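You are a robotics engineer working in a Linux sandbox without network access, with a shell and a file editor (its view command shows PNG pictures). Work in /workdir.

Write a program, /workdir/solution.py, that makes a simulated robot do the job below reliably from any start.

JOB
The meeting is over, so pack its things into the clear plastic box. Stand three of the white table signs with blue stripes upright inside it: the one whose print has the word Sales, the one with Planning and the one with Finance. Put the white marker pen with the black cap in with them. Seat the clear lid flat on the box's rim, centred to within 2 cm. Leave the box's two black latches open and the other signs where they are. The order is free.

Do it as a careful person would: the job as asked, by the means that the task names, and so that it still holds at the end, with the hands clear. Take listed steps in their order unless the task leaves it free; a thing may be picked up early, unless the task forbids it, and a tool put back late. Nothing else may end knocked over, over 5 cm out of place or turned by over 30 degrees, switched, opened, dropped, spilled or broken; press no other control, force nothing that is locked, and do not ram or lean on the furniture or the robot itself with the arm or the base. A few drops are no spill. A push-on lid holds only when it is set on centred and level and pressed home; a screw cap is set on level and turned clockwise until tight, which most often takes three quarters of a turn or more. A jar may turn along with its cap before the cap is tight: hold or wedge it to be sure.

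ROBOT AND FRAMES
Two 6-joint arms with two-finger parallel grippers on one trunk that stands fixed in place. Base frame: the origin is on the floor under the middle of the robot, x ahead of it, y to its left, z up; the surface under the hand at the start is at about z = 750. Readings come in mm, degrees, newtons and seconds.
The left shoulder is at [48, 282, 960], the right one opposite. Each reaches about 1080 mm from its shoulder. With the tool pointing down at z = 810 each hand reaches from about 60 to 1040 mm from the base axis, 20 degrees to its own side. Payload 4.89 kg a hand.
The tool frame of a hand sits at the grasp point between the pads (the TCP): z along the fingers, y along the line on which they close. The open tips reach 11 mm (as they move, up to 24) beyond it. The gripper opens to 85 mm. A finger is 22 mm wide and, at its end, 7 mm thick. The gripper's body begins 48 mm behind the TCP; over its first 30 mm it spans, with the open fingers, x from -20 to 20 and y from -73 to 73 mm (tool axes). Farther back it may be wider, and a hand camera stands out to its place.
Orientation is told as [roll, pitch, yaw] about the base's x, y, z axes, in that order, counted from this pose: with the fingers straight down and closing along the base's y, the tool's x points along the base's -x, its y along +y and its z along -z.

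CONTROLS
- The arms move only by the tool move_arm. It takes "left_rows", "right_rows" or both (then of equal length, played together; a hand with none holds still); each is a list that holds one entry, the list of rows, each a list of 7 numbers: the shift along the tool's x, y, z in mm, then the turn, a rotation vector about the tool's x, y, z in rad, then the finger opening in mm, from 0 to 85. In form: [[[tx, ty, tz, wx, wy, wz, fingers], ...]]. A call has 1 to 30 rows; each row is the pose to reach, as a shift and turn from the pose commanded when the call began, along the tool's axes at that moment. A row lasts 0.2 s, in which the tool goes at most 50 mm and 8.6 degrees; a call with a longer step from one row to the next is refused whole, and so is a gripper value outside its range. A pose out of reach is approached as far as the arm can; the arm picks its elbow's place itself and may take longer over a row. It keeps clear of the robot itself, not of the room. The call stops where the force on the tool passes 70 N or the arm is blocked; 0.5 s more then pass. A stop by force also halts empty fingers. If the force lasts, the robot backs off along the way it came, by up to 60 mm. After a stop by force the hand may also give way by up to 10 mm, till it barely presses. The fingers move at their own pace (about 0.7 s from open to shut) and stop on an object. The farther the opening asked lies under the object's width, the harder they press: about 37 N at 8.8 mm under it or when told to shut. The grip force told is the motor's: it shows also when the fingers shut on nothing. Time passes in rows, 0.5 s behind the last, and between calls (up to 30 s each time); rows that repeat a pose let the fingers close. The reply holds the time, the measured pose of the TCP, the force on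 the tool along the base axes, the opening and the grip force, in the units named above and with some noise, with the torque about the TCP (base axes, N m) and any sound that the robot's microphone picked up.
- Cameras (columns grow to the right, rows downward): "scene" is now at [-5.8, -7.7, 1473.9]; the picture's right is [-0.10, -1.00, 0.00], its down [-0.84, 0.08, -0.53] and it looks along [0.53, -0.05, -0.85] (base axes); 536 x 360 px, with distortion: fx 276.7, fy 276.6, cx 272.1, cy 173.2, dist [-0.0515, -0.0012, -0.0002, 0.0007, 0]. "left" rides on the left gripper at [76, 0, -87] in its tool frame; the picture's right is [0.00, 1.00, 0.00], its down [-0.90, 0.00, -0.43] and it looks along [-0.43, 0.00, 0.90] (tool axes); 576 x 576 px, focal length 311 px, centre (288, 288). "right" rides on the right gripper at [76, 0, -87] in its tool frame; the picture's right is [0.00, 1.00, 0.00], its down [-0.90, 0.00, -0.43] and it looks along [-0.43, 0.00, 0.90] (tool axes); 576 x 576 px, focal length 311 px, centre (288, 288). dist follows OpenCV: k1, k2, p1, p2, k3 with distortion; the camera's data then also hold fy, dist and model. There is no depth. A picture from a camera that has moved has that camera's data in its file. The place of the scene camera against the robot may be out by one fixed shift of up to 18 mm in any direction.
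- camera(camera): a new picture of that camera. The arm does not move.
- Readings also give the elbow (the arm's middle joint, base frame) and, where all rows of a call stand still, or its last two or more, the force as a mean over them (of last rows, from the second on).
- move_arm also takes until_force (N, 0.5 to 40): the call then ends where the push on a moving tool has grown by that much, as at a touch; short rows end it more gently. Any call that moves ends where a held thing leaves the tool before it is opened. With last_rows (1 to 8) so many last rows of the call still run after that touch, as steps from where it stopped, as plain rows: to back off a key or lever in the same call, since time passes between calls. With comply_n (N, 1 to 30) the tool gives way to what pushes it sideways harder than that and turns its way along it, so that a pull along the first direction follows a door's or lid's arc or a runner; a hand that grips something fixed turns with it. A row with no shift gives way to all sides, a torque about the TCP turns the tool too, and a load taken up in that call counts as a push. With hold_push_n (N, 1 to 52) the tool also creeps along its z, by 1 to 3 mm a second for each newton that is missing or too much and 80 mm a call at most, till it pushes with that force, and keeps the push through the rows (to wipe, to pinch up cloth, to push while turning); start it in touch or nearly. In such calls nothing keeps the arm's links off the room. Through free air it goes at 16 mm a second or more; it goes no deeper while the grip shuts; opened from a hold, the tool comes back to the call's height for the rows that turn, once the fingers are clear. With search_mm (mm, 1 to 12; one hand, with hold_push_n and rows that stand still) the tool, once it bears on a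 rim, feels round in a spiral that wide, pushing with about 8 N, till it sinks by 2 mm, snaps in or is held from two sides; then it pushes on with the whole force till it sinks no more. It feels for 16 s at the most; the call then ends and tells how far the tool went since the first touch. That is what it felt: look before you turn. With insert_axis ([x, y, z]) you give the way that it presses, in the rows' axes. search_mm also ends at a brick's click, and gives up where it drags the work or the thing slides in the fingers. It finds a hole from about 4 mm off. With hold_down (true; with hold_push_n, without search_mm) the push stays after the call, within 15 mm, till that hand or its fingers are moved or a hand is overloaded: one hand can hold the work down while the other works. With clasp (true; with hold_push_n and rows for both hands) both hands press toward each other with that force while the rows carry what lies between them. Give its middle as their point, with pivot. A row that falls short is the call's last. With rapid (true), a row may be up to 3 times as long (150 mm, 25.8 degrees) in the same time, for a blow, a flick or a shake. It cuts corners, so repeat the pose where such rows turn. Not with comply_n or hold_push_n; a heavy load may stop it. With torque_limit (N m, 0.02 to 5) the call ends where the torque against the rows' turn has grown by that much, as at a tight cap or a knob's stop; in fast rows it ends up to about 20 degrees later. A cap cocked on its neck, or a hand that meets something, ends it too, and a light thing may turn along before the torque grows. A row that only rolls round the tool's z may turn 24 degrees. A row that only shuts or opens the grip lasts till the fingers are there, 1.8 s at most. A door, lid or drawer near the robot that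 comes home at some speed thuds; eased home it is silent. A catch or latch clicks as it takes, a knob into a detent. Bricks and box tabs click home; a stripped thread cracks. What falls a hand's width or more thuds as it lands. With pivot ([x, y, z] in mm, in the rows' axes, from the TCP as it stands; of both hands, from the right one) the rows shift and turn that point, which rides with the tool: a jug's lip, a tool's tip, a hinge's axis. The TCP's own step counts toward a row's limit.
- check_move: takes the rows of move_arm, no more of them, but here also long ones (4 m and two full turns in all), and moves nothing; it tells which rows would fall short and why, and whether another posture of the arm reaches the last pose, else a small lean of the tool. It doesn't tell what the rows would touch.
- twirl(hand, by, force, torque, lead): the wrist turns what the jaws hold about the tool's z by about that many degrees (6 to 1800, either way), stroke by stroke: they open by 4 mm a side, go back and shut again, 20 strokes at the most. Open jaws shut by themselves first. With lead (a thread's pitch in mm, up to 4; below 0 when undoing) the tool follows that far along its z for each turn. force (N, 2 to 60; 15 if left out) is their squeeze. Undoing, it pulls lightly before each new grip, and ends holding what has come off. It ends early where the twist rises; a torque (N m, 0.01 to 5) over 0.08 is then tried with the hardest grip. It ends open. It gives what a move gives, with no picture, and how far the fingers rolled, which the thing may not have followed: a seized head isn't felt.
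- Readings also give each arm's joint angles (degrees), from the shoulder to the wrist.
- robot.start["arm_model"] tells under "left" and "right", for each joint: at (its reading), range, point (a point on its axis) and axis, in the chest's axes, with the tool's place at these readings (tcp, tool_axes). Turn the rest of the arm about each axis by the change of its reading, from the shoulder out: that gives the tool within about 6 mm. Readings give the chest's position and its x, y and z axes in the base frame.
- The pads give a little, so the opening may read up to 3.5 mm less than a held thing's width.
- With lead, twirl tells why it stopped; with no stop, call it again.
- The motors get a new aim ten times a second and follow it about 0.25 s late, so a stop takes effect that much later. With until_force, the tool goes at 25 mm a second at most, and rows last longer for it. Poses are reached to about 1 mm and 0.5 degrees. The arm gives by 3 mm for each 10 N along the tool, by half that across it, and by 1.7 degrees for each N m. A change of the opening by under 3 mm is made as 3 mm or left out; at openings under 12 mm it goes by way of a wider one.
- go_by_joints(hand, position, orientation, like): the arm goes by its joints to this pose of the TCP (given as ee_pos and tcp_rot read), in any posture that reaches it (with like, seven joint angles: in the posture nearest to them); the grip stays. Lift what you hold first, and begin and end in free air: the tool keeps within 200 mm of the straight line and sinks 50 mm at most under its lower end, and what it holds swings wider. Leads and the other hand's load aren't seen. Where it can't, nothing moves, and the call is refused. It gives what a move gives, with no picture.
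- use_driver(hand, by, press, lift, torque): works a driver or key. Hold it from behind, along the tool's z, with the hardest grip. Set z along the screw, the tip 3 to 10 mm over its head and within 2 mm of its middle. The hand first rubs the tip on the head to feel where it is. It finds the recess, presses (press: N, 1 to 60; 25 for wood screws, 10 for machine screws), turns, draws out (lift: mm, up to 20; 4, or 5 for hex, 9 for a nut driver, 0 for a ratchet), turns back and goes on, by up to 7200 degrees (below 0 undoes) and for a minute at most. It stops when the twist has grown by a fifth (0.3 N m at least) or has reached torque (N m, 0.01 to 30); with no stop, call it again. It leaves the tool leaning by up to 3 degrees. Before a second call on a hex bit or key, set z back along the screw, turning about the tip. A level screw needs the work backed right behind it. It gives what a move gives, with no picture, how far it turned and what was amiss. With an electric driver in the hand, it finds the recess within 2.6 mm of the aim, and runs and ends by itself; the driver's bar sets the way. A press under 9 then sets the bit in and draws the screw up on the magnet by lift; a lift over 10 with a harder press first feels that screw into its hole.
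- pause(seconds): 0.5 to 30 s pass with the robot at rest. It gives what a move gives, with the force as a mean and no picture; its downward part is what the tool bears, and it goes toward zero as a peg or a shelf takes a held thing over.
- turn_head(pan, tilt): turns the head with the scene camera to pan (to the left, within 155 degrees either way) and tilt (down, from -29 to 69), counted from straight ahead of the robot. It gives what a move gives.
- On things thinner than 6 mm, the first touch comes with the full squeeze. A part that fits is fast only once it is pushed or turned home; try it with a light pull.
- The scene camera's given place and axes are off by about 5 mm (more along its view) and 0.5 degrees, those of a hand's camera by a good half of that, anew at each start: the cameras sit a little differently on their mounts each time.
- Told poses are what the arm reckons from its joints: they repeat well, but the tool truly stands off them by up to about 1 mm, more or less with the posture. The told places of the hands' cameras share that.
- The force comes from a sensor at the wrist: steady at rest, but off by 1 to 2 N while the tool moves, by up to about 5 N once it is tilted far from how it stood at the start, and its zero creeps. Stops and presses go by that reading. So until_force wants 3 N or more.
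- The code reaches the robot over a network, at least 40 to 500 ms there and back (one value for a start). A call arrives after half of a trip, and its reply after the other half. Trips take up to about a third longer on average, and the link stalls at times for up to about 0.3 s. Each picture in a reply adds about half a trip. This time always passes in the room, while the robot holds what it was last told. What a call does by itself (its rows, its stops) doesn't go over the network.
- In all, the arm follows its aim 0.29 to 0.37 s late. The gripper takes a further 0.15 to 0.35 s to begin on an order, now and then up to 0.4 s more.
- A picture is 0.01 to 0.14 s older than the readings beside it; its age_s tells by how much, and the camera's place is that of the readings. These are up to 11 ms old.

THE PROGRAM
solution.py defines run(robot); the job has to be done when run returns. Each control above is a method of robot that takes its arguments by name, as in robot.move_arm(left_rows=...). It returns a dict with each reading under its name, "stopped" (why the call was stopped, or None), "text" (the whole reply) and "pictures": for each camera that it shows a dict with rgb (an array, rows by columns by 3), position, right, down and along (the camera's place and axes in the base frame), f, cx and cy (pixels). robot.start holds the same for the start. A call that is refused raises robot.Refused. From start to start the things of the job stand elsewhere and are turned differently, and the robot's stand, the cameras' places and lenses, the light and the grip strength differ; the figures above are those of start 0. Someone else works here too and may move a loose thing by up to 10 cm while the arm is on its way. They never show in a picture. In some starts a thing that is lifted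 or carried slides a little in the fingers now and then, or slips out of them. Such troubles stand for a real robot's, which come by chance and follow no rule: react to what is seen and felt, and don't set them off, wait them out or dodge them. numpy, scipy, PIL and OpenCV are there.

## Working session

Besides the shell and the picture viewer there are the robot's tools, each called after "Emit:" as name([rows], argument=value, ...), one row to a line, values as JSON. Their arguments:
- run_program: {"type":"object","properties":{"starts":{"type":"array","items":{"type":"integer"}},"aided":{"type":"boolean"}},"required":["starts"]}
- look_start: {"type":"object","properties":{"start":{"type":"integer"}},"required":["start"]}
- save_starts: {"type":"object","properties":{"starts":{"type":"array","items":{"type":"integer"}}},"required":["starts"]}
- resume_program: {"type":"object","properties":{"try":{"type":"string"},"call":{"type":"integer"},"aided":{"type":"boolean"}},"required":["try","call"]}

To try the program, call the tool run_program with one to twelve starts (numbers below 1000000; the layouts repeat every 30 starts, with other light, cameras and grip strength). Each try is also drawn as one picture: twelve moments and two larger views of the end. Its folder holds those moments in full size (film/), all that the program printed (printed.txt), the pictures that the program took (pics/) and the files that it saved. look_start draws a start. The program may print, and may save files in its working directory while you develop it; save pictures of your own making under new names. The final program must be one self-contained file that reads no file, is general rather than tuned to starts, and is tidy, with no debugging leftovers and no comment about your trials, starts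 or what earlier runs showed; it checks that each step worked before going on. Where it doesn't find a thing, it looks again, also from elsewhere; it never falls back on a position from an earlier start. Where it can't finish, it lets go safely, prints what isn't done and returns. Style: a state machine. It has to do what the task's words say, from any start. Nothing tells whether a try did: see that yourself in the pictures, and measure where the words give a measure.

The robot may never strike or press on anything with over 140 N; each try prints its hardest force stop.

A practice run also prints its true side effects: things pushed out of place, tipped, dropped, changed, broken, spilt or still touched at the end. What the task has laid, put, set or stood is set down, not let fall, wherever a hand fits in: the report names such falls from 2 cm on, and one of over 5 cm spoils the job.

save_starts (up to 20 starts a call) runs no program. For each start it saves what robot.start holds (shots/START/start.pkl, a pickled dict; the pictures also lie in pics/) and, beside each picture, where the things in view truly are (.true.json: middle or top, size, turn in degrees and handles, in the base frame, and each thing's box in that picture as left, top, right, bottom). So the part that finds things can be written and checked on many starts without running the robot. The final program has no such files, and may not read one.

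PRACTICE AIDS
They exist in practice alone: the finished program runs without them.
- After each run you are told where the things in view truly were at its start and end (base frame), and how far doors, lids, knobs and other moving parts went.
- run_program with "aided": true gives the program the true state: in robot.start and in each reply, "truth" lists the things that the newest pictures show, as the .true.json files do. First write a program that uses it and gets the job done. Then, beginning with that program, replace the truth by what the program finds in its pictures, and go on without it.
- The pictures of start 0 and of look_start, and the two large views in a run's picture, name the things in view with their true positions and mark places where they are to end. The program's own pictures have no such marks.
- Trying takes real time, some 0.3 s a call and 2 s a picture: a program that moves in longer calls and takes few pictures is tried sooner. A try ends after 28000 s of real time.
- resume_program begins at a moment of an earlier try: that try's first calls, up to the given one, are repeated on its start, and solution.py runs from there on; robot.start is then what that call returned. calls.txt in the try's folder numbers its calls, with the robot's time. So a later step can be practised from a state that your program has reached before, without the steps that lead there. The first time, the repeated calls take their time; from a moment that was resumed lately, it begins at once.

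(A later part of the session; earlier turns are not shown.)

```bash
cd /workdir; cat src/p1_geom.py src/p2_arm.py; cat dev/trace.py
```

```text
"""Pack three named table signs and a marker pen into the clear box and seat its lid.

Lengths are in mm and angles in degrees, in the robot's base frame. A pose is
[x, y, z, roll, pitch, yaw] of a hand; a frame is a 4 x 4 matrix.
"""
import copy
import enum
import functools
import itertools
from dataclasses import dataclass, field

import cv2
import numpy as np
from scipy import fft, ndimage, optimize, spatial
from scipy.spatial.transform import Rotation

# ---------------------------------------------------------------- sizes of the things

DESK = 750.0

SIGN_HALF, SIGN_FOOT, SIGN_TOP = 100.0, 25.0, 107.0
PEN_HALF, PEN_RADIUS = 67.0, 9.5
BOX_FLOOR, BOX_RIM = 4.0, 140.0
FLOOR_HALF, MOUTH_HALF, RIM_HALF = (154.0, 109.0), (175.0, 130.0), (194.0, 149.0)
LID_HALF, LID_TOP, LID_PANEL = (197.0, 152.0), 16.0, 6.0
RIDGE_WIDTH = 29.0
LID_SEAT = 131.0
SIGN_LYING = 103.0

# The desk's fittings, in the frame of its pink screen: x along the screen, y toward the robot.
SCREEN_LOW, SCREEN_TOP = 147.0, 328.0
SHELF_PLACE, SHELF_RADIUS, SHELF_TOP = (-507.0, -16.0), 100.0, 155.0
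DESK_LOW, DESK_HIGH = (-760.0, 0.0), (700.0, 585.0)

# ---------------------------------------------------------------- frames and solids

DOWN = np.diag([-1.0, 1.0, -1.0, 1.0])


def shift(x=0.0, y=0.0, z=0.0):
    frame = np.eye(4)
    frame[:3, 3] = x, y, z
    return frame


def turn(axis, degrees):
    frame = np.eye(4)
    i, j = {"x": (1, 2), "y": (2, 0), "z": (0, 1)}[axis]
    c, s = np.cos(np.radians(degrees)), np.sin(np.radians(degrees))
    frame[i, i], frame[i, j], frame[j, i], frame[j, j] = c, -s, s, c
    return frame


def standing(x, y, yaw, z=DESK):
    return shift(x, y, z) @ turn("z", yaw)


def tipped(degrees):
    """A sign tipped over the edge of its foot that it then leans toward."""
    edge = -np.sign(degrees) * SIGN_FOOT
    return shift(y=edge) @ turn("x", degrees) @ shift(y=-edge)


def inverse(frame):
    return np.linalg.inv(frame)


def apply(frame, points):
    return np.asarray(points, float) @ frame[:3, :3].T + frame[:3, 3]


def heading(frame):
    return float(np.degrees(np.arctan2(frame[1, 0], frame[0, 0])))


def lean(frame):
    return float(np.degrees(np.arccos(np.clip(frame[2, 2], -1, 1))))


def wrap(angle, period=360.0):
    return (angle + period / 2) % period - period / 2


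def apart(a, b):
    """Level distance between the origins of two frames."""
    return float(np.linalg.norm(a[:2, 3] - b[:2, 3]))


def frames_of(poses):
    poses = np.asarray(poses, float)
    flat = poses.reshape(-1, 6)
    frames = np.tile(np.eye(4), (len(flat), 1, 1))
    frames[:, :3, :3] = Rotation.from_euler("xyz", flat[:, 3:], degrees=True).as_matrix()
    frames[:, :3, 3] = flat[:, :3]
    return (frames @ DOWN).reshape(poses.shape[:-1] + (4, 4))


def pose_of(frame):
    r = frame @ DOWN
    angles = np.arctan2([r[2, 1], -r[2, 0], r[1, 0]], [r[2, 2], np.hypot(r[2, 1], r[2, 2]), r[0, 0]])
    return np.r_[frame[:3, 3], np.degrees(angles)]


def moved(pose, x=0.0, y=0.0, z=0.0):
    return pose + [x, y, z, 0, 0, 0]


def at_height(pose, z):
    return moved(pose, z=z - pose[2])


def backed(pose, distance):
    """The pose drawn back along its fingers."""
    return moved(pose, *(-distance * frames_of(pose)[:3, 2]))


def sample_path(poses, step, turn_step):
    """Poses along straight legs, the first given one left out."""
    out = []
    for a, b in zip(poses[:-1], poses[1:]):
        count = max(np.linalg.norm(b[:3] - a[:3]) / step, np.linalg.norm(b[3:] - a[3:]) / turn_step, 1)
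        out.append(np.linspace(a, b, int(np.ceil(count)) + 1)[1:])
    return np.concatenate(out)


def about(waypoints, pivot):
    """The way from the first waypoint on, bent so that this point of the tool's frame goes straight."""
    waypoints = np.array(waypoints)
    waypoints[:, :3] += frames_of(waypoints)[:, :3, :3] @ pivot
    poses = sample_path(waypoints, np.inf, 15)
    poses[:, :3] -= frames_of(poses)[:, :3, :3] @ pivot
    return list(poses)


def outline_distance(x, y, half_x, half_y, corner):
    """Signed distance from a rectangle with round corners."""
    dx, dy = np.abs(x) - half_x + corner, np.abs(y) - half_y + corner
    return np.hypot(np.maximum(dx, 0), np.maximum(dy, 0)) + np.minimum(np.maximum(dx, dy), 0) - corner


def extrude(level, z, low, high):
    """Signed distance from a prism, given that from its cross-section."""
    upright = np.maximum(low - z, z - high)
    return np.hypot(np.maximum(level, 0), np.maximum(upright, 0)) + np.minimum(np.maximum(level, upright), 0)


def block(p, half_x, half_y, low, high, corner=0.0):
    return extrude(outline_distance(p[:, 0], p[:, 1], half_x, half_y, corner), p[:, 2], low, high)


def sign_solid(p):
    return np.minimum(block(p, SIGN_HALF, 2.5, 0, SIGN_TOP), block(p, SIGN_HALF, SIGN_FOOT, 0, 4))


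def pen_solid(p):
    return block(p, PEN_HALF, PEN_RADIUS + 1, 0, 2 * PEN_RADIUS + 2)


def lid_solid(p):
    edge = outline_distance(p[:, 0], p[:, 1], *LID_HALF, 35)
    ridge = np.abs(edge + RIDGE_WIDTH / 2) - RIDGE_WIDTH / 2
    return np.minimum(extrude(edge, p[:, 2], 0, LID_PANEL), extrude(ridge, p[:, 2], 0, LID_TOP))


def box_solid(p):
    x, y, z = p.T
    flare = (MOUTH_HALF[0] - FLOOR_HALF[0]) * np.clip(z / 110, 0, 1)
    wall = outline_distance(x, y, FLOOR_HALF[0] + flare, FLOOR_HALF[1] + flare, 12 + flare)
    mouth = outline_distance(x, y, *MOUTH_HALF, 30)
    rim = outline_distance(x, y, *RIM_HALF, 35)
    latch = outline_distance(np.abs(x) - 204, y, 18, 62, 4)
    lugs = outline_distance(np.abs(x) - 195, y, 12, 70, 2)
    return np.minimum.reduce([
        extrude(np.abs(wall - 2) - 2, z, 0, BOX_RIM),
        extrude(np.maximum(rim, -mouth), z, BOX_RIM - 14, BOX_RIM),
        extrude(latch, z, 88, 128),
        extrude(lugs, z, 115, BOX_RIM + 5)])


def screen_solid(p):
    return np.minimum.reduce([
        block(p + [0, 13, 0], 410, 13, SCREEN_LOW - 12, SCREEN_TOP + 4),
        block(p + [80, 11, 0], 530, 21, SCREEN_LOW - 48, SCREEN_LOW - 6),
        block(p + [-428, 11, 0], 22, 21, 0, SCREEN_LOW),
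        block(p + [575, 11, 0], 22, 21, 0, SCREEN_LOW)])


def shelf_solid(p):
    """The disc with the small things on it, and the tall canister at its back."""
    disc = np.hypot(p[:, 0], p[:, 1]) - SHELF_RADIUS
    canister = np.hypot(p[:, 0] + 7, p[:, 1] + 50) - 48
    return np.minimum(extrude(disc, p[:, 2], SHELF_TOP - 18, SHELF_TOP + 28),
                      extrude(canister, p[:, 2], SHELF_TOP, SHELF_TOP + 135))


def stand_solid(p):
    """The robot's own platform and the post of its head."""
    return np.minimum(block(p, 150, 600, -100, 50), block(p, 50, 50, 0, 800, 50))


def lattice(xs, ys, zs, radius):
    return np.array([(x, y, z, radius) for x in xs for y in ys for z in zs], float)


def round_rectangle(half_x, half_y, corner, spacing):
    """Points along a rectangle with round corners, and their outward normals."""
    points, normals = [], []
    for k in range(4):
        long, short = (half_x, half_y) if k % 2 else (half_y, half_x)
        count = int(round(2 * (long - corner) / spacing))
        side = (np.arange(count) + 0.5) / count * 2 * (long - corner) - (long - corner)
        count = max(1, int(round(corner * np.pi / 2 / spacing)))
        angle = (np.arange(count) + 0.5) / count * np.pi / 2
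        arc = np.c_[np.cos(angle), np.sin(angle)]
        quarter = turn("z", 90 * k)[:2, :2].T
        points += [np.c_[np.full(len(side), short), side] @ quarter,
                   (arc * corner + [short - corner, long - corner]) @ quarter]
        normals += [np.tile([1.0, 0.0], (len(side), 1)) @ quarter, arc @ quarter]
    return np.concatenate(points), np.concatenate(normals)


def _lid_balls():
    edge = round_rectangle(LID_HALF[0] - 8, LID_HALF[1] - 8, 28, 12)[0]
    return np.r_[np.c_[edge, np.full((len(edge), 2), 8.0)],
                 lattice(np.linspace(-160, 160, 11), np.linspace(-115, 115, 9), [8], 6)]


SOLIDS = {"sign": sign_solid, "pen": pen_solid, "lid": lid_solid, "box": box_solid,
          "screen": screen_solid, "shelf": shelf_solid, "stand": stand_solid}
EXTENTS = {"sign": 150, "pen": 75, "lid": 250, "box": 290, "screen": 700, "shelf": 320, "stand": 810}
HEIGHTS = {"sign": SIGN_TOP, "pen": 2 * PEN_RADIUS, "lid": LID_TOP, "box": BOX_RIM,
           "screen": SCREEN_LOW + SCREEN_TOP, "shelf": SHELF_TOP, "hand": 0}
_SIGN_STEPS = np.linspace(2 - SIGN_HALF, SIGN_HALF - 2, 15)
BALLS = {
    "sign": np.r_[lattice(_SIGN_STEPS, [0], np.linspace(15, SIGN_TOP - 2, 6), 2),
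                  lattice(_SIGN_STEPS, [2 - SIGN_FOOT, 0, SIGN_FOOT - 2], [2], 2)],
    "pen": lattice(np.linspace(9 - PEN_HALF, PEN_HALF - 9, 13), [0], [PEN_RADIUS], PEN_RADIUS),
    "lid": _lid_balls(),
    "box": lattice([-RIM_HALF[0], RIM_HALF[0]], [-RIM_HALF[1], RIM_HALF[1]], [BOX_RIM], 0)}


@dataclass(eq=False)
class Thing:
    """Something on the desk. Its frame lies under its middle, with x along its length."""
    kind: str
    frame: np.ndarray
    name: str = ""
    lost: bool = False       # it has to be searched for
    doubted: bool = False    # a close look has to confirm its frame before anything else is done
    placed: bool = False     # it was set down by a hand, not dropped
    rechecked: bool = False  # an approach was already broken off to look at it again
    tries: int = 0
    searches: int = 0
    vanished_at: tuple = None                     # x and y of the place round which it is searched for
    mistakes: list = field(default_factory=list)  # where it was supposed to be, but was not
    eyes: list = field(default_factory=list)      # places from which it was looked for in vain
    views: list = field(default_factory=list)     # pictures of it since it last moved
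    misses: list = field(default_factory=list)    # grasp poses that did not work

    @property
    def place(self):
        return self.frame[:3, 3]

    @property
    def middle(self):
        return apply(self.frame, [0, 0, HEIGHTS[self.kind] / 2])

    @property
    def face(self):
        """The normal of the side by which it is recognised."""
        return self.frame[:3, 1 if self.kind == "sign" else 2]

    @property
    def lowest(self):
        return float((self.points()[:, 2] - BALLS[self.kind][:, 3]).min())

    def forget_looks(self):
        self.vanished_at, self.eyes, self.views = None, [], []

    def points(self):
        return apply(self.frame, BALLS[self.kind][:, :3])

    def distance(self, points):
        local = apply(inverse(self.frame), points)
        distance = np.linalg.norm(local, axis=1) - EXTENTS[self.kind]
        near = distance < 100
        distance[near] = SOLIDS[self.kind](local[near])
        return distance

# ---------------------------------------------------------------- arms

TOOL_LENGTH, WRIST_LINK, WRIST_OFFSET, UPPER_ARM, FOREARM = 242.0, 100.0, 134.0, 425.0, 392.0
UPPER_OFFSET, LINK_RADIUS, WRIST_LIMIT = 138.0, 56.0, 168.0
OPEN = 85.0
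ROWS_PER_CALL = 30


class Setback(Exception):
    """A step did not go as it should."""


def tip_reach(opening):
    """How far the fingertips stand beyond the grasp point."""
    return float(np.sqrt(57.15 ** 2 - (opening / 2 - 4.9) ** 2) - 32.7)


def finger_balls(opening):
    half, tip = opening / 2, tip_reach(opening)
    return np.r_[lattice([-7, 0, 7], [-half - 4, half + 4], tip - np.array([4, 12, 20, 28, 36]), 4),
                 lattice([-5, 5], [-half - 8, half + 8], tip - np.array([20, 30]), 6)]


def hand_balls(opening, camera):
    """Balls that fill the gripper behind its pads, in the tool frame."""
    half, tip = opening / 2, tip_reach(opening)
    joint = np.array([half + 18, tip - 46])
    knuckle = np.array([np.interp(opening, [0, 30, 85], [53, 58, 64]),
                        np.interp(opening, [0, 30, 85], [-57, -62, -80])])
    links = np.r_[np.linspace(joint, knuckle, 6), np.linspace(knuckle, [30, -88], 4)[1:]]
    ring = [(27 * np.cos(a), 27 * np.sin(a), -108, 12) for a in np.arange(12) * np.pi / 6]
    return np.r_[[(x, side * y, z, 9) for y, z in links for x in (-9, 9) for side in (-1, 1)],
                 lattice([0], [-22, 0, 22], [-67, -88], 20), ring,
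                 lattice([0], [0], np.arange(-135, -230, -22), 41),
                 lattice([-41], [0], [-90, -105], 21),
                 [(*(camera + [8, 0, -10]), 22), (55, 0, -110, 11)]]


def camera_frame(picture):
    frame = np.eye(4)
    frame[:3] = np.c_[picture["right"], picture["down"], picture["along"], picture["position"]]
    return frame


class Link:
    """The robot, with its newest readings."""

    def __init__(self, robot):
        self.robot = robot
        self.last = dict(robot.start)

    def call(self, control, **arguments):
        try:
            reply = getattr(self.robot, control)(**arguments)
        except self.robot.Refused as refusal:
            raise Setback(f"{control} was refused: {refusal}") from refusal
        self.last.update(reply)
        return reply


class Arm:
    """One arm: what it reads, where its links lie at a pose, and its moves."""

    def __init__(self, link, name):
        self.link, self.name = link, name
        self.side = 1 if name == "left" else -1
        start = link.last
        self.base = np.array(start["arm_model"][name]["point"][0]) + start["chest position"]
        self.park = np.array([400.0, self.side * 560, 1150, 0, 0, 0])
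        self.opening = OPEN
        self.aim = self.park
        self.aim = self.pose
        self.mount = inverse(self.frame) @ camera_frame(start["pictures"][name])
        self.lens_steps, self.lens_error = np.zeros(6), np.eye(4)
        self.load, self.load_width = None, 0.0

    @property
    def pose(self):
        pose = np.r_[self.link.last[self.name + "_ee_pos"], self.link.last[self.name + "_tcp_rot"]]
        pose[5] = self.aim[5] + wrap(pose[5] - self.aim[5])
        return pose

    @property
    def frame(self):
        return frames_of(self.pose)

    @property
    def width(self):
        return float(self.link.last[self.name + "_gripper_width"])

    @property
    def arrived(self):
        error = self.pose - self.aim
        return np.linalg.norm(error[:3]) < 10 and np.linalg.norm(error[3:]) < 5

    @property
    def holding(self):
        return self.load is not None and self.width > 0.4 * self.load_width

    def links(self, frames):
        """For these tool frames: points along the lower and the upper arm, whether in reach, and the last joint."""
        axis = frames[:, :3, 2]
        wrist = frames[:, :3, 3] - TOOL_LENGTH * axis
        out = wrist - self.base
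        radius = np.maximum(np.hypot(out[:, 0], out[:, 1]), WRIST_OFFSET + 1)
        swing = np.arctan2(out[:, 1], out[:, 0]) + self.side * np.arcsin(WRIST_OFFSET / radius)
        ahead = np.c_[np.cos(swing), np.sin(swing), np.zeros(len(swing))]
        across = np.c_[-ahead[:, 1], ahead[:, 0], ahead[:, 2]]
        link = np.cross(axis, across)
        bend = np.linalg.norm(link, axis=1)
        link /= np.maximum(bend, 1e-6)[:, None]
        knee = wrist - WRIST_LINK * link
        far, high = ((knee - self.base) * ahead).sum(1), knee[:, 2] - self.base[2]
        span = np.hypot(far, high)
        slope = np.arctan2(high, far) + np.arccos(np.clip(
            (UPPER_ARM ** 2 + span ** 2 - FOREARM ** 2) / (2 * UPPER_ARM * span), -1, 1))
        elbow = self.base + UPPER_ARM * (np.cos(slope)[:, None] * ahead + np.sin(slope)[:, None] * [0, 0, 1])
        end = knee + self.side * WRIST_OFFSET * across
        tool_x = frames[:, :3, 0]
        twist = np.degrees(np.arctan2((np.cross(link, tool_x) * axis).sum(1), -(link * tool_x).sum(1)))
        reached = ((span < UPPER_ARM + FOREARM - 12) & (span > 150) & (far > 60) & (bend > 0.55)
                   & (np.abs(twist) < WRIST_LIMIT))
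        lower = [wrist, wrist - 25 * axis, (wrist + knee) / 2, knee, knee - 25 * link, (knee + end) / 2, end]
        lower += [end + (elbow - end) * part for part in np.linspace(0.14, 1, 7)]
        shoulder = self.base - self.side * UPPER_OFFSET * across
        upper = [(shoulder + self.base) / 2] + [shoulder + (elbow - self.base) * part for part in np.linspace(0, 1, 8)]
        return np.stack(lower, 1), np.stack(upper, 1), reached, twist

    def parked_body(self):
        """Points that fill the parked hand and arm, each to about the radius of a link."""
        frame = frames_of(self.park)
        lower, upper, _, _ = self.links(frame[None])
        return np.r_[apply(frame, [(0, 0, z) for z in (-25, -70, -130, -190)] + [(55, 0, -95)]), lower[0], upper[0]]

    def unwound(self, poses, start=None):
        """The same poses, their yaws counted so that the way there keeps the last joint in its range."""
        both = np.vstack([self.aim if start is None else start, poses])
        bearings = np.degrees(np.arctan2(both[:, 1] - self.base[1], both[:, 0] - self.base[0]))
        twists = self.links(frames_of(both))[3]
        yaws = both[0, 5] + wrap(bearings - bearings[0]) + twists - twists[0]
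        both[:, 5] = yaws + wrap(both[:, 5] - yaws)
        return both[1:].reshape(np.shape(poses))

    def rows(self, poses):
        steps = inverse(frames_of(self.aim)) @ frames_of(poses)
        rows = np.c_[steps[:, :3, 3], Rotation.from_matrix(steps[:, :3, :3]).as_rotvec(),
                     np.full(len(poses), self.opening)]
        return {self.name + "_rows": [rows.tolist()]}

    def reaches(self, waypoints):
        """Whether the robot itself says that it can go this way, as far as one call can describe it."""
        poses = sample_path([self.aim, *waypoints], 150, 40)[:ROWS_PER_CALL]
        poses = poses[np.logical_and.accumulate(np.abs(poses[:, 5] - self.aim[5]) < 150)]
        return "every row is in reach" in self.link.call("check_move", **self.rows(poses))["text"]

    def play(self, poses, **options):
        """Go through the poses, one a row. Returns why the arm stopped early, if it did."""
        for first in range(0, len(poses), ROWS_PER_CALL):
            part = poses[first:first + ROWS_PER_CALL]
            stopped = self.link.call("move_arm", **self.rows(part), **options)["stopped"]
            nearest = np.linalg.norm(np.c_[part[:, :3] - self.pose[:3], wrap(part[:, 3:] - self.pose[3:])], axis=1)
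            self.aim = part[np.argmin(nearest) if stopped else -1].copy()
            if not stopped and not self.arrived:
                self.link.call("pause", seconds=1)
            short = not stopped and not self.arrived
            if stopped or short:
                self.aim = self.pose
            if self.load is not None and not self.holding:
                raise Setback(f"the {self.load.name} slipped out of the fingers")
            if short:
                raise Setback(f"the {self.name} arm did not reach its pose")
            if stopped:
                return stopped
        return None

    def follow(self, waypoints, step=42.0, turn_step=6.5):
        """Travel along the waypoints, easing in and out in each call."""
        poses = sample_path([self.aim, *waypoints], step / 4, turn_step / 4)
        for part in np.array_split(poses, 1 + len(poses) // (3 * ROWS_PER_CALL)):
            picks, index = [], -1
            while index < len(part) - 1:
                index += min(4, len(picks) + 1, (len(part) - index) // 2)
                picks.append(index)
            stopped = self.play(part[picks])
            if stopped:
                raise Setback(f"the {self.name} arm stopped on its way: {stopped}")

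    def feel(self, goal, force=4.0, step=4.0):
        """Creep toward the goal; True if something was touched before it."""
        return bool(self.play(sample_path([self.aim, goal], step, 1.0), until_force=force))

    def grip(self, opening):
        self.opening = opening
        self.play(np.array([self.aim, self.aim]))

    def picture(self):
        return self.link.call("camera", camera=self.name)["pictures"][self.name]


# ======== development trace (not part of the final program)
import sys,time,builtins,traceback,pickle
def log(*a):
    with open('log.txt','a') as f: builtins.print(*a,file=f)
def print(*a): log('PRINT',*a); builtins.print(*a)
def fr(F): return '(%.0f %.0f %.0f h%.0f l%.1f)'%(*F[:3,3],heading(F),lean(F))
class Spy:
    def __init__(s,robot):
        s.r=robot; s.start=robot.start; s.Refused=robot.Refused; s.n=0; s.truth=robot.start.get('truth',[]); s.t=0; s.prev={}
    def __getattr__(s,name):
        def f(**kw):
            r=getattr(s.r,name)(**kw); s.n+=1; s.t=r.get('time_s') or s.t
            if 'truth' in r: s.truth=r['truth']
            ex={k:r[k] for k in r if k not in s.start and 'joints allow' not in k and 'mean force' not in k and k!='taken' and k!='stops so far' and 'stopped in' not in k}
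            if name=='check_move':
                if 'every row is in reach' not in r['text']: log('      CHECK',r['text'][:200].replace('\n',' '))
            elif r['stopped'] or ex:
                h='left' if 'left_rows' in kw else 'right'
                log('      #%d'%s.n,name,np.round(r[h+'_ee_pos'],1).tolist(),'w',r[h+'_gripper_width'],'F',r[h+'_ft_force'],(r['stopped'] or '')[:70],ex or '')
            return r
        return f
NAMES={'sign':'table sign','pen':'marker pen','lid':'clear box lid','box':'clear storage box'}
def versus(job,th):
    c=[t for t in job.link.robot.truth if t['name']==NAMES.get(th.kind)]
    if not c: return ''
    m=th.middle if th.kind!='pen' else apply(th.frame,[-9,0,9.5])
    t=min(c,key=lambda t:np.linalg.norm(t['centre']-m))
    yaw=t['yaw']+(90 if th.kind=='pen' else 0)
    return 'err %s yaw%+.1f truetilt %s'%(np.round(m-t['centre'],1).tolist(),wrap(heading(th.frame)-yaw,180),t['tilt'])
def traced(name):
    inner=getattr(Job,name)
    def f(self):
        t0=time.process_time(); sp=self.link.robot; n0=sp.n
        try: out=inner(self)
        except Setback: log('#%d-%d t%.0f'%(n0,sp.n,sp.t),name.upper(),self.subject and self.subject.name,'-> setback'); raise
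        except Exception: log(traceback.format_exc()); raise
        th=self.subject; more=''
        if name=='survey': more=' '.join('%s%s'%(t.name or '?',fr(t.frame)) for t in self.things if not t.lost and t.kind not in('stand','shelf'))+' lens '+str([a.lens_steps.round(2).tolist() for a in self.arms])
        elif name in('inspect','search'): more='%s %s doubt=%d lost=%d done=%d %s'%(th.name,fr(th.frame),th.doubted,th.lost,self.done(th),versus(self,th))
        elif name=='plan': p=self.transfer; more='%s %s'%(th.name,p and (p.arm.name,p.grasp.round().tolist(),'foot' if p.grip.by_foot else '','box' if self.into_box else 'DESK',fr(p.goal),len(p.exit)))
        elif name=='choose': return out
        log('#%d-%d t%.0f cpu%.1f'%(n0,sp.n,sp.t,time.process_time()-t0),name.upper(),more,'' if out is State.CHOOSE else '->'+out.name)
        return out
    setattr(Job,name,f)
for _s in State:
    if _s is not State.DONE: traced(_s.name.lower())
_sight=Job.sight
SIGHTS=[]
def sight(self,thing,view):
    r=_sight(self,thing,view); o=r or thing
    SIGHTS.append(dict(n=self.link.robot.n,width=view.arm.width,index=self.things.index(thing),things=[(t.kind,t.frame,t.name,t.lost) for t in self.things],truth=self.link.robot.truth,result=r and r.frame,state=sys._getframe(1).f_code.co_name))
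    log('    sight #%d'%self.link.robot.n,thing.name,'ok' if r else 'NO','str %.2f share %.2f'%(strength([view],o),view.shares(o).mean()),'moved %.1f'%displacement(o,thing),('leg %.2f %s'%(view.legibility(o),np.round(list(word_scores(view,o).values()),2)) if thing.kind=='sign' else ''),fr(o.frame) if displacement(o,thing)>5 else '')
    return r
Job.sight=sight
_red=Job.rediscover
REDS=[]
def rediscover(self,thing,views,region):
    if thing.tries: REDS.append(dict(n=self.link.robot.n,views=[(v.arm.name,v.told,v.n) for v in views],region=region,index=self.things.index(thing),things=[(t.kind,t.frame,t.name,t.lost) for t in self.things],truth=self.link.robot.truth))
    _red(self,thing,views,region)
Job.rediscover=rediscover
_picture=Arm.picture
def picture(self):
    p=dict(_picture(self)); p['n']=self.link.robot.n; return p
Arm.picture=picture
_vinit=View.__init__
def vinit(self,picture,arm,with_hand=False):
    _vinit(self,picture,arm,with_hand); self.n=picture.get('n')
View.__init__=vinit
_hook=Job.hook_lid
def hook(self):
    _hook(self); log('    hooked at',(self.arm.pose-self.transfer.setting).round(1).tolist())
Job.hook_lid=hook
_play=Arm.play
def play(self,poses,**o):
    try: return _play(self,poses,**o)
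    except Setback as e:
        if 'reach' in str(e): log('   SHORT',poses[-1].round(),self.pose.round(),self.link.last[self.name+'_joint angles'],self.link.last['text'][:300].replace('\n',' '))
        raise
Arm.play=play
HOOK=[]
def run(robot):
    job=Job(Spy(robot))
    for h in HOOK: h(job)
    try: job.run()
    except Exception: log(traceback.format_exc()); builtins.print('CRASH',traceback.format_exc()[-600:])
    pickle.dump({a.name:(a.mount,a.lens_steps,a.lens_error) for a in job.arms},open('lens.pkl','wb'))
    pickle.dump(SIGHTS,open('sights.pkl','wb')); pickle.dump(REDS,open('reds.pkl','wb'))
```

```bash
cd /workdir; cat src/p3_plan.py; cat src/p5_read.py
```

```text
# ---------------------------------------------------------------- planning

MARGIN, SNUG_MARGIN = 7.0, 2.0
CARRY_HEIGHT = DESK + BOX_RIM + 45
HELD_WIDTH = {"sign": 4.0, "pen": 2 * PEN_RADIUS, "lid": RIDGE_WIDTH}
SNUG_OPENING = {"sign": 24.0, "pen": 26.0, "lid": 38.0}
LOOK_HEIGHT = DESK + 175
SIGHT = np.array([0.0, -0.26, 0.9656])
OPACITY = {"sign": 25, "pen": 0, "lid": 4, "box": 6, "screen": 40, "shelf": 40, "stand": 40}
LID_ROLL = 16.0
RIGHTING_TILT, RIGHTING_OPENING = 26.0, 12.0


@dataclass
class Grip:
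    """A way to take a thing. Both frames are the tool's in the thing's: as the fingers shut, and when lifted."""
    cost: float
    opening: float
    reach: np.ndarray
    hold: np.ndarray
    by_foot: bool = False


def sign_grips():
    """Pinches of the top edge and, for a sign that has fallen over, of the foot."""
    for along, flip, pitch in itertools.product(
            (0, -30, 30, -60, 60, -80, 80, -90, 90), (0, 180), (0, -15, 15, -30, 30, -42, 42)):
        hand, cost = turn("z", flip) @ turn("y", pitch) @ DOWN, abs(along) / 12 + abs(pitch) / 8
        for roll in (0, -10, 10, -18, 18, -26, 26, -33, 33, -38, 38):
            edge, pads = shift(along, 0, SIGN_TOP - 15), hand @ shift(z=-10 if roll else 0)
            yield Grip(cost + abs(roll) / 2.2, 34.0, edge @ turn("x", roll) @ pads, edge @ pads)
        for side, roll in itertools.product((-1, 1), (0, 10, 20, 30, -10, -20)) if abs(pitch) <= 15 else ():
            overlap = 14 - 11 * np.sin(np.radians(abs(pitch)))
            edge = shift(along, side * (SIGN_FOOT - overlap / 2), 2) @ turn("x", -90 * side)
            pads = hand @ shift(z=overlap / 2 - tip_reach(4))
            reach = edge @ turn("x", -side * roll) @ pads
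            yield Grip(cost + max(roll / 2.2, -roll), 30.0, reach, edge @ pads, by_foot=True)


def pen_grips():
    """Grips across the pen, with the fingertips just clear of what it lies on."""
    for along, flip, pitch, roll in itertools.product(
            (0, -18, 18, -36, 36, -50, 50), (0, 180), (0, -15, 15, -30, 30, -45, 45), (0, -8, 8, -14, 14, -19, 19)):
        hand = turn("x", roll) @ turn("z", flip) @ turn("y", pitch) @ DOWN
        corners = [(x, y, 0) for x in (-11, 11) for y in (-23, 23)]
        beyond = (PEN_RADIUS - 1.0 + apply(hand, corners)[:, 2].min()) / -hand[2, 2]
        tool = shift(along, 0, PEN_RADIUS) @ hand @ shift(z=beyond - tip_reach(2 * PEN_RADIUS))
        yield Grip(abs(along) / 9 + abs(pitch) / 7 + abs(roll) / 2.5, 34.0, tool, tool)


def lid_grips():
    """Pinches of the ridge round the lid. The outer finger reaches its lower edge, so that the lid does not droop."""
    for side, flip, along in itertools.product((0, 90, 180, 270), (0, 180), (0, -30, 30, -60, 60)):
        edge = LID_HALF[0 if side % 180 else 1] - RIDGE_WIDTH / 2
        tool = shift(along, edge, 11) @ turn("x", -LID_ROLL) @ DOWN
        outer_tip = apply(tool, [0, RIDGE_WIDTH / 2 + 2, tip_reach(RIDGE_WIDTH)])[2]
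        tool = turn("z", side) @ tool @ shift(z=outer_tip / -tool[2, 2]) @ turn("z", flip)
        yield Grip(abs(along) / 3 + (25 if side % 180 else 0), 42.0, tool, tool)


GRIPS = {"sign": list(sign_grips()), "pen": list(pen_grips()), "lid": list(lid_grips())}


@dataclass
class Plan:
    """How one arm takes a thing and where it sets it down."""
    arm: Arm
    thing: Thing
    grip: Grip
    opening: float
    grasp: np.ndarray
    hover: np.ndarray = None
    exit: list = None
    goal: np.ndarray = None
    setting: np.ndarray = None
    barred: list = field(default_factory=list)  # setting poses that the robot says it cannot reach

    def retreat(self, start, over):
        """The way of the opened hand from where it let go; it slides off a foot before it rises."""
        return [backed(start, 25), backed(start, 50), moved(backed(start, 50), z=170)] if self.grip.by_foot else [over]


def riding(frames, points):
    return points @ frames[:, :3, :3].transpose(0, 2, 1) + frames[:, None, :3, 3]


def least_gap(points, radii, things):
    """For each row of balls, their least distance from the things."""
    distance = np.full(points.shape[0] * points.shape[1], 500.0)
    for thing in things:
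        distance = np.minimum(distance, thing.distance(points.reshape(-1, 3)))
    return (distance.reshape(points.shape[:2]) - radii).min(1)


def tightness(room):
    return 0.7 * np.maximum(0.0, 16 - room)


class Planner:
    """Chooses grips, places and ways that keep an arm and its load clear while the other arm is parked."""

    def __init__(self, arms, things, screen):
        self.arms, self.things, self.screen = arms, things, screen
        self.partner_body = {arm: spatial.KDTree(other.parked_body()) for arm, other in zip(arms, arms[::-1])}

    def obstacles(self, target=None):
        return [thing for thing in self.things if thing is not target and not thing.lost]

    def inside_desk(self, points):
        """How far each point lies within the desk's edges."""
        level = apply(inverse(self.screen.frame), points)[..., :2]
        return np.minimum(level - DESK_LOW, DESK_HIGH - level).min(-1)

    def clearance(self, arm, poses, opening, target=None, hold=None):
        """Free room at each pose, far below zero out of reach.

        The fingers may touch the target; with a hold, the target rides along with the hand
        and has to stay over the desk.
        """
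        frames = frames_of(np.atleast_2d(poses))
        lower, upper, reached, _ = arm.links(frames)
        room = np.full(len(frames), -1000.0)
        if not reached.any():
            return room
        frames, lower, upper = frames[reached], lower[reached], upper[reached]
        others = self.obstacles(target)
        hand, fingers = hand_balls(opening, arm.mount[:3, 3]), finger_balls(opening)
        palms, tips = riding(frames, hand[:, :3]), riding(frames, fingers[:, :3])
        above_tips = fingers[:, 2] < fingers[:, 2].max() - 1
        gaps = [least_gap(palms, hand[:, 3], self.obstacles() if hold is None else others),
                least_gap(tips[:, above_tips], fingers[above_tips, 3], others),
                least_gap(lower, LINK_RADIUS, others),
                (palms[..., 2] - hand[:, 3]).min(1) - DESK,
                (tips[..., 2] - fingers[:, 3]).min(1) - DESK + 20,
                lower[..., 2].min(1) - LINK_RADIUS - DESK]
        body = [palms[:, hand[:, 3] > 15], lower]
        if hold is not None:
            load = BALLS[target.kind]
            points = riding(frames @ inverse(hold), load[:, :3])
            gaps.append(least_gap(points, load[:, 3], others))
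            gaps.append(np.linalg.norm(points[:, ::3, None] - upper[:, None], axis=3).min((1, 2)) - LINK_RADIUS - 30)
            gaps.append(self.inside_desk(points.mean(1)) + 10)
            body.append(points[:, ::3])
        gaps.append(self.partner_body[arm].query(np.concatenate(body, 1))[0].min(1) - 2 * LINK_RADIUS - 25)
        room[reached] = np.minimum.reduce(gaps)
        return room

    def path_room(self, arm, waypoints, opening, target=None, hold=None):
        return self.clearance(arm, sample_path(waypoints, 12, 4), opening, target, hold).min()

    def routes(self, arm, start, goal, opening, target=None, hold=None):
        """The free ways from the start to the goal as lists of waypoints, the shortest first."""
        ends = self.clearance(arm, [start, goal], opening, target, hold)
        if ends[1] < -2:
            return
        wanted = min(20.0, ends[1] - 2, max(ends[0], -20) - 2)
        ways = [[goal]]
        for height in max(start[2], goal[2]) + np.array([0, 50, 110, 190]):
            up, over = at_height(start, height), at_height(goal, height)
            ways.append([up, over, goal])
            for back in (70, 170):
                ways.append([moved(up, x=-back), moved(over, x=-back), moved(goal, x=-back), goal])
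                ways.append([moved(start, x=-back), moved(up, x=-back), over, goal])
            for x in (480, 600):
                ways.append([up, np.r_[x, arm.side * 220, height, (start[3:] + goal[3:]) / 2], over, goal])
        for way in ways:
            if hold is not None:
                way = about([start, *way], inverse(hold)[:3, 3])
            if self.path_room(arm, [start, *way], opening, target, hold) >= wanted:
                yield way

    def looks(self, thing, distance, slant):
        """Arms and free poses whose camera sees the thing's face at about this slant, the best first."""
        points = apply(thing.frame, [(along * EXTENTS[thing.kind], 0, up * HEIGHTS[thing.kind])
                                     for along in (-0.5, 0, 0.5) for up in (0.15, 0.6)])
        sights = []
        for bearing, elevation in itertools.product(np.arange(0, 360, 22.5) + heading(thing.frame), range(42, 83, 8)):
            toward = (turn("z", bearing) @ turn("y", -elevation))[:3, 0]
            eye = thing.middle + distance * toward
            rays = (eye + (points - eye) * np.linspace(0.1, 0.9, 30)[:, None, None]).reshape(-1, 3)
            hidden = sum(OPACITY[other.kind] * np.mean((other.distance(rays) < 5).reshape(30, -1).any(0))
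                         for other in self.obstacles(thing))
            stale = sum(15 * max(0, 1 - np.linalg.norm(eye - old) / (0.9 * distance)) for old in thing.eyes)
            cost = (abs(np.degrees(np.arccos(abs(toward @ thing.face))) - slant) / 4 + max(0, 50 - elevation) / 6
                    + 3 * abs(toward @ thing.frame[:3, 0]) + hidden + stale)
            sights.append((cost, bearing, eye, toward))
        sights.sort(key=lambda sight: sight[0])
        options = []
        for arm in self.arms:
            costs, poses = [], []
            for (cost, bearing, eye, toward), spin in itertools.product(sights[:48], range(0, 360, 45)):
                frame = turn("z", bearing + spin) @ DOWN
                line = frame[:3, :3] @ arm.mount[:3, :3] @ SIGHT
                axis = np.cross(toward, line)
                angle = np.arctan2(np.linalg.norm(axis), -toward @ line)
                frame[:3, :3] = Rotation.from_rotvec(axis / np.sinc(angle / np.pi)).as_matrix() @ frame[:3, :3]
                frame[:3, 3] = eye - frame[:3, :3] @ arm.mount[:3, 3]
                costs.append(cost + np.degrees(angle) / 12)
                poses.append(pose_of(frame))
            for cost, pose, room in zip(costs, poses, self.clearance(arm, poses, OPEN)):
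                if room >= 25 and pose[2] >= LOOK_HEIGHT:
                    pose = arm.unwound(pose)
                    travel = np.linalg.norm(pose[:3] - arm.aim[:3]) / 250 + abs(pose[5] - arm.aim[5]) / 60
                    options.append((cost + travel, arm, pose))
        return [option[1:] for option in sorted(options, key=lambda option: option[0])]

    def free_places(self, thing):
        """Costs and frames of roomy places on the desk at which the thing could be put down."""
        frames = np.array([self.screen.frame @ standing(x, y, yaw, 0) for x in range(-660, 500, 60)
                           for y in range(150, 560, 50) for yaw in range(0, 180, 30)])
        points = riding(frames, BALLS[thing.kind][::2, :3])
        room = np.minimum(least_gap(points + [0, 0, 5], 0, self.obstacles(thing)), self.inside_desk(points).min(1))
        costs = np.linalg.norm(frames[:, :2, 3] - thing.place[:2], axis=1) / 100 + np.maximum(0, 90 - room) / 8
        return [(costs[k], frames[k]) for k in np.argsort(costs) if room[k] >= 30][:250]

    def settings(self, arm, thing, grip, start, goals):
        """Cost, goal and hand's pose for each free way to set the held thing down, the best first."""
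        attitudes = [np.eye(4)]
        if grip.by_foot:
            attitudes = [tipped(np.sign(grip.hold[1, 3]) * RIGHTING_TILT)]
        elif thing.kind == "pen":
            attitudes = [shift(z=PEN_RADIUS) @ turn("x", roll) @ shift(z=-PEN_RADIUS) for roll in range(-27, 28, 9)]
        options = []
        for (cost, goal), flip, attitude in itertools.product(goals, (0, 180), attitudes):
            tool = goal @ turn("z", flip) @ attitude @ grip.hold
            slant = abs(np.degrees(np.arcsin(tool[2, 1]))) if thing.kind == "pen" else 0
            if slant < 20:
                options.append((cost + slant / 5, goal, pose_of(tool)))
        if not options:
            return []
        poses = arm.unwound([pose for _, _, pose in options], start)
        rises = np.array([CARRY_HEIGHT - goal[2, 3] for _, goal, _ in options])
        low = moved(poses, z=30 if thing.kind == "lid" else 12 * grip.by_foot)
        opening = RIGHTING_OPENING if grip.by_foot else grip.opening - 4
        room = self.clearance(arm, low, opening, thing, grip.hold)
        for part in (0.5, 1.0):
            free = room >= MARGIN - 2
            if free.any():
                raised = poses[free] + np.outer(part * rises[free], [0, 0, 1, 0, 0, 0])
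                room[free] = np.minimum(room[free], self.clearance(arm, raised, opening, thing, grip.hold))
        found = [(cost + tightness(free) + abs(pose[5] - start[5]) / 60, goal, pose)
                 for (cost, goal, _), pose, free in zip(options, poses, room) if free >= MARGIN - 2]
        return sorted(found, key=lambda option: option[0])

    def carries(self, arm, thing, hold, start, goal, setting):
        """The free ways that bring the held thing over its goal."""
        top = moved(setting, z=CARRY_HEIGHT - goal[2, 3])
        return self.routes(arm, start, top, HELD_WIDTH[thing.kind], thing, hold)

    def transfer(self, thing, goals, by_foot, snug):
        """The cheapest plan that takes the thing to one of the goals, or None. A snug one needs less room."""
        grips = [grip for grip in GRIPS[thing.kind] if grip.by_foot == by_foot]
        opening, margin = (SNUG_OPENING[thing.kind], SNUG_MARGIN) if snug else (grips[0].opening, MARGIN)
        frames = thing.frame @ np.array([grip.reach for grip in grips])
        poses = np.array([pose_of(frame) for frame in frames])
        costs = np.array([grip.cost for grip in grips])
        for miss in thing.misses:
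            costs += 10 * np.maximum(0, 1 - np.linalg.norm(np.c_[poses[:, :3] - miss[:3],
                                                                 wrap(poses[:, 3:] - miss[3:])], axis=1) / 30)
        ranked = []
        for arm in self.arms:
            room = self.clearance(arm, poses, opening, thing)
            total = costs + (1 + 5 * snug) * tightness(room) + np.linalg.norm(thing.place[:2] - arm.base[:2]) / 150
            ranked += [(total[k], k, arm) for k in np.flatnonzero((room >= margin) & (frames[:, 2, 2] < -0.3))]
        best, best_cost, cheapest_goal = None, np.inf, min((cost for cost, _ in goals), default=np.inf)
        for cost, k, arm in sorted(ranked, key=lambda entry: entry[0])[:40 if len(goals) > 50 else 400]:
            if cost + cheapest_goal >= best_cost:
                break
            plan = Plan(arm, thing, grips[k], opening, arm.unwound(poses[k]))
            settings = [s for s in self.settings(arm, thing, plan.grip, plan.grasp, goals) if cost + s[0] < best_cost]
            if settings and self.add_approach(plan, margin) and self.add_exit(plan):
                for extra, goal, setting in settings[:3]:
                    if next(self.carries(arm, thing, plan.grip.hold, plan.exit[-1], goal, setting), None):
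                        plan.goal, plan.setting, best, best_cost = goal, setting, plan, cost + extra - 1.5
                        break
        return best

    def add_approach(self, plan, margin):
        """Find a pose over the thing from which the open hand can go straight to it."""
        slanted = backed(plan.grasp, min(110 / -frames_of(plan.grasp)[2, 2], 170))
        for hover in (slanted, moved(plan.grasp, z=110)):
            if self.path_room(plan.arm, [hover, plan.grasp], plan.opening, plan.thing) >= margin - 1:
                plan.hover = hover
                return True
        return False

    def add_exit(self, plan):
        """Find a way to bring the gripped thing up to carrying height, straight up if there is room."""
        thing, grasp = plan.thing, plan.grasp
        level = pose_of(thing.frame @ plan.grip.hold)
        level[5] = grasp[5] + wrap(level[5] - grasp[5])
        rise = max(CARRY_HEIGHT - thing.lowest, 45)
        ways = [[moved(level, z=25), moved(level, z=rise)]]
        for distance, bearing in itertools.product((35, 70, 110), np.radians((180, 140, 220, 90, 270, 0))):
            x, y = distance * np.cos(bearing), distance * np.sin(bearing)
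            ways.append([moved(grasp, x / 6, y / 6, 8), moved(grasp, x / 2, y / 2, 24),
                         moved(level, x, y, 26), moved(level, x, y, rise)])
        held = HELD_WIDTH[thing.kind], thing, plan.grip.hold
        first, best = min(self.clearance(plan.arm, grasp, *held)[0], 10), -np.inf
        for way in ways:
            detour = np.linalg.norm(way[-1][:2] - level[:2]) / 35 + 4 * (way is not ways[0])
            if first + 5 - detour <= best:
                break
            room = self.clearance(plan.arm, sample_path([grasp, *way], 10, 4), *held)
            merit = min(room.min(), first) + min(room[len(room) // 2:].min(), 10) / 2 - detour
            if merit > best and room.min() > min(first, 0) - 5 and room[-1] >= MARGIN:
                plan.exit, best = way, merit
        return plan.exit is not None


# ---------------------------------------------------------------- reading the signs

WORD_PROOF = 0.84
# The three words in the signs' typeface, one character to the millimetre.
WORDS = {
    "Sales": """
        ......................................
        ......................................
        ...................+..................
        ...++++++..........#+.................
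        ..+##++++.........+##.................
        ..###..++...++++..+##..++++...+++++...
        ..+##......+#++#+..##.+##+#+..##+++...
        ...++++++...+++##..##.##++##++##+++...
        ....++++#+.+++###..##.###+##+.##+++...
        .......+##+##+###..##.##+++#..+++##+..
        ..+++..+#####++##.+##.##+.+#..+..+#+..
        ..+++++##++##++##.+#+.+#++++..++.+#+..
        ...++++++..++++++..+...++++...++.++...
        ......................................
        ......................................""",
    "Planning": """
        ...........................................................
        ...........................................................
        ............+..........................+...................
        ...#+++++..+#.........................++...................
        ..+##..+#+.##.........................++...................
        ..+#+...##.##...++++..++++++..++++++..++..++++++..+++++#...
        ..+#+..+#+.##..++.+#..+#+.+#+.##+.+#..+#..##+.##..##..##+..
        ..+##.+##..+#..+++##+.+#+.+#+.##..+#+.+#..##..##..##..+#+..
        ..+##+++...##..+++##+.+#...#+.##..+#+.+#..##..+#++#+..+#+..
        ..+#+......##++##+##+.+#...#+.##..+#+.+#..##..+#+.##..##+..
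        ..+#+......##++#+++#+.##...#+.##..+#+.+#..##..+#..+#+.##+..
        ..++.......++..++++++.++...++.++...+..++..++...+..+#+.##...
        ..................................................+#+.##...
        ...................................................+++++...
        ...........................................................""",
    "Finance": """
        ........................................................
        ........................................................
        ........................................................
        ...++++++..++...........................................
        ...##++++..++...........................................
        ..+##......+#...+++++....+++....+++++....++++....+++....
        ...##......+#..+##++#+..+++++..+##++#+..+#++++..##++#...
        ...##+.....##..###.+##.....##..##+.+##..##..++.+#+.+#+..
        ...##++++..##..##+..##.....##+.##+..##.+#+.....###++#+..
        ...##+..+..##..##...##..#++##+.##...##.+#+.....###.+++..
        ...##......##..##+..##+##+.##+.##...##.+##.....##+..+...
        ...##......##..+#...##+##+.##+.##...##..+#.+++.+#+.++...
        ...++......++..++...++.+++.+++.++...++...++++...+++++...
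        ........................................................
        ........................................................"""}


def word_scores(view, sign):
    """For each word, how well all of its letters are met somewhere on the sign's line of print."""
    face = sign.frame @ turn("z", 180 if apply(inverse(sign.frame), view.eye)[1] > 0 else 0)
    band = np.stack(np.meshgrid(np.arange(-97, 97, 0.5), 0.0, np.arange(64, 41, -0.5), indexing="ij"), -1)[:, 0]
    ink = -view.read(view.cue("grey"), apply(inverse(view.frame) @ face, band)).T
    scores = {}
    for word, art in WORDS.items():
        letters = np.float32([[".+#".index(mark) for mark in row] for row in art.split()])
        letters = blurred(cv2.resize(letters, None, fx=2, fy=2), 1.0)
        places = ink.shape[1] - letters.shape[1] + 1
        cuts = np.linspace(0, letters.shape[1], letters.shape[1] // 26 + 1).astype(int)
        pieces = [cv2.matchTemplate(ink[:, a:b + places - 1], letters[:, a:b], cv2.TM_CCOEFF_NORMED)
                  for a, b in zip(cuts[:-1], cuts[1:])]
        scores[word] = float(agreement([ndimage.maximum_filter(piece, 3) for piece in pieces]).max())
    return scores


def read(view, sign):
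    """The word that the sign shows, if it is one of the three."""
    scores = word_scores(view, sign)
    word = max(scores, key=scores.get)
    return word if scores[word] >= WORD_PROOF else None
```

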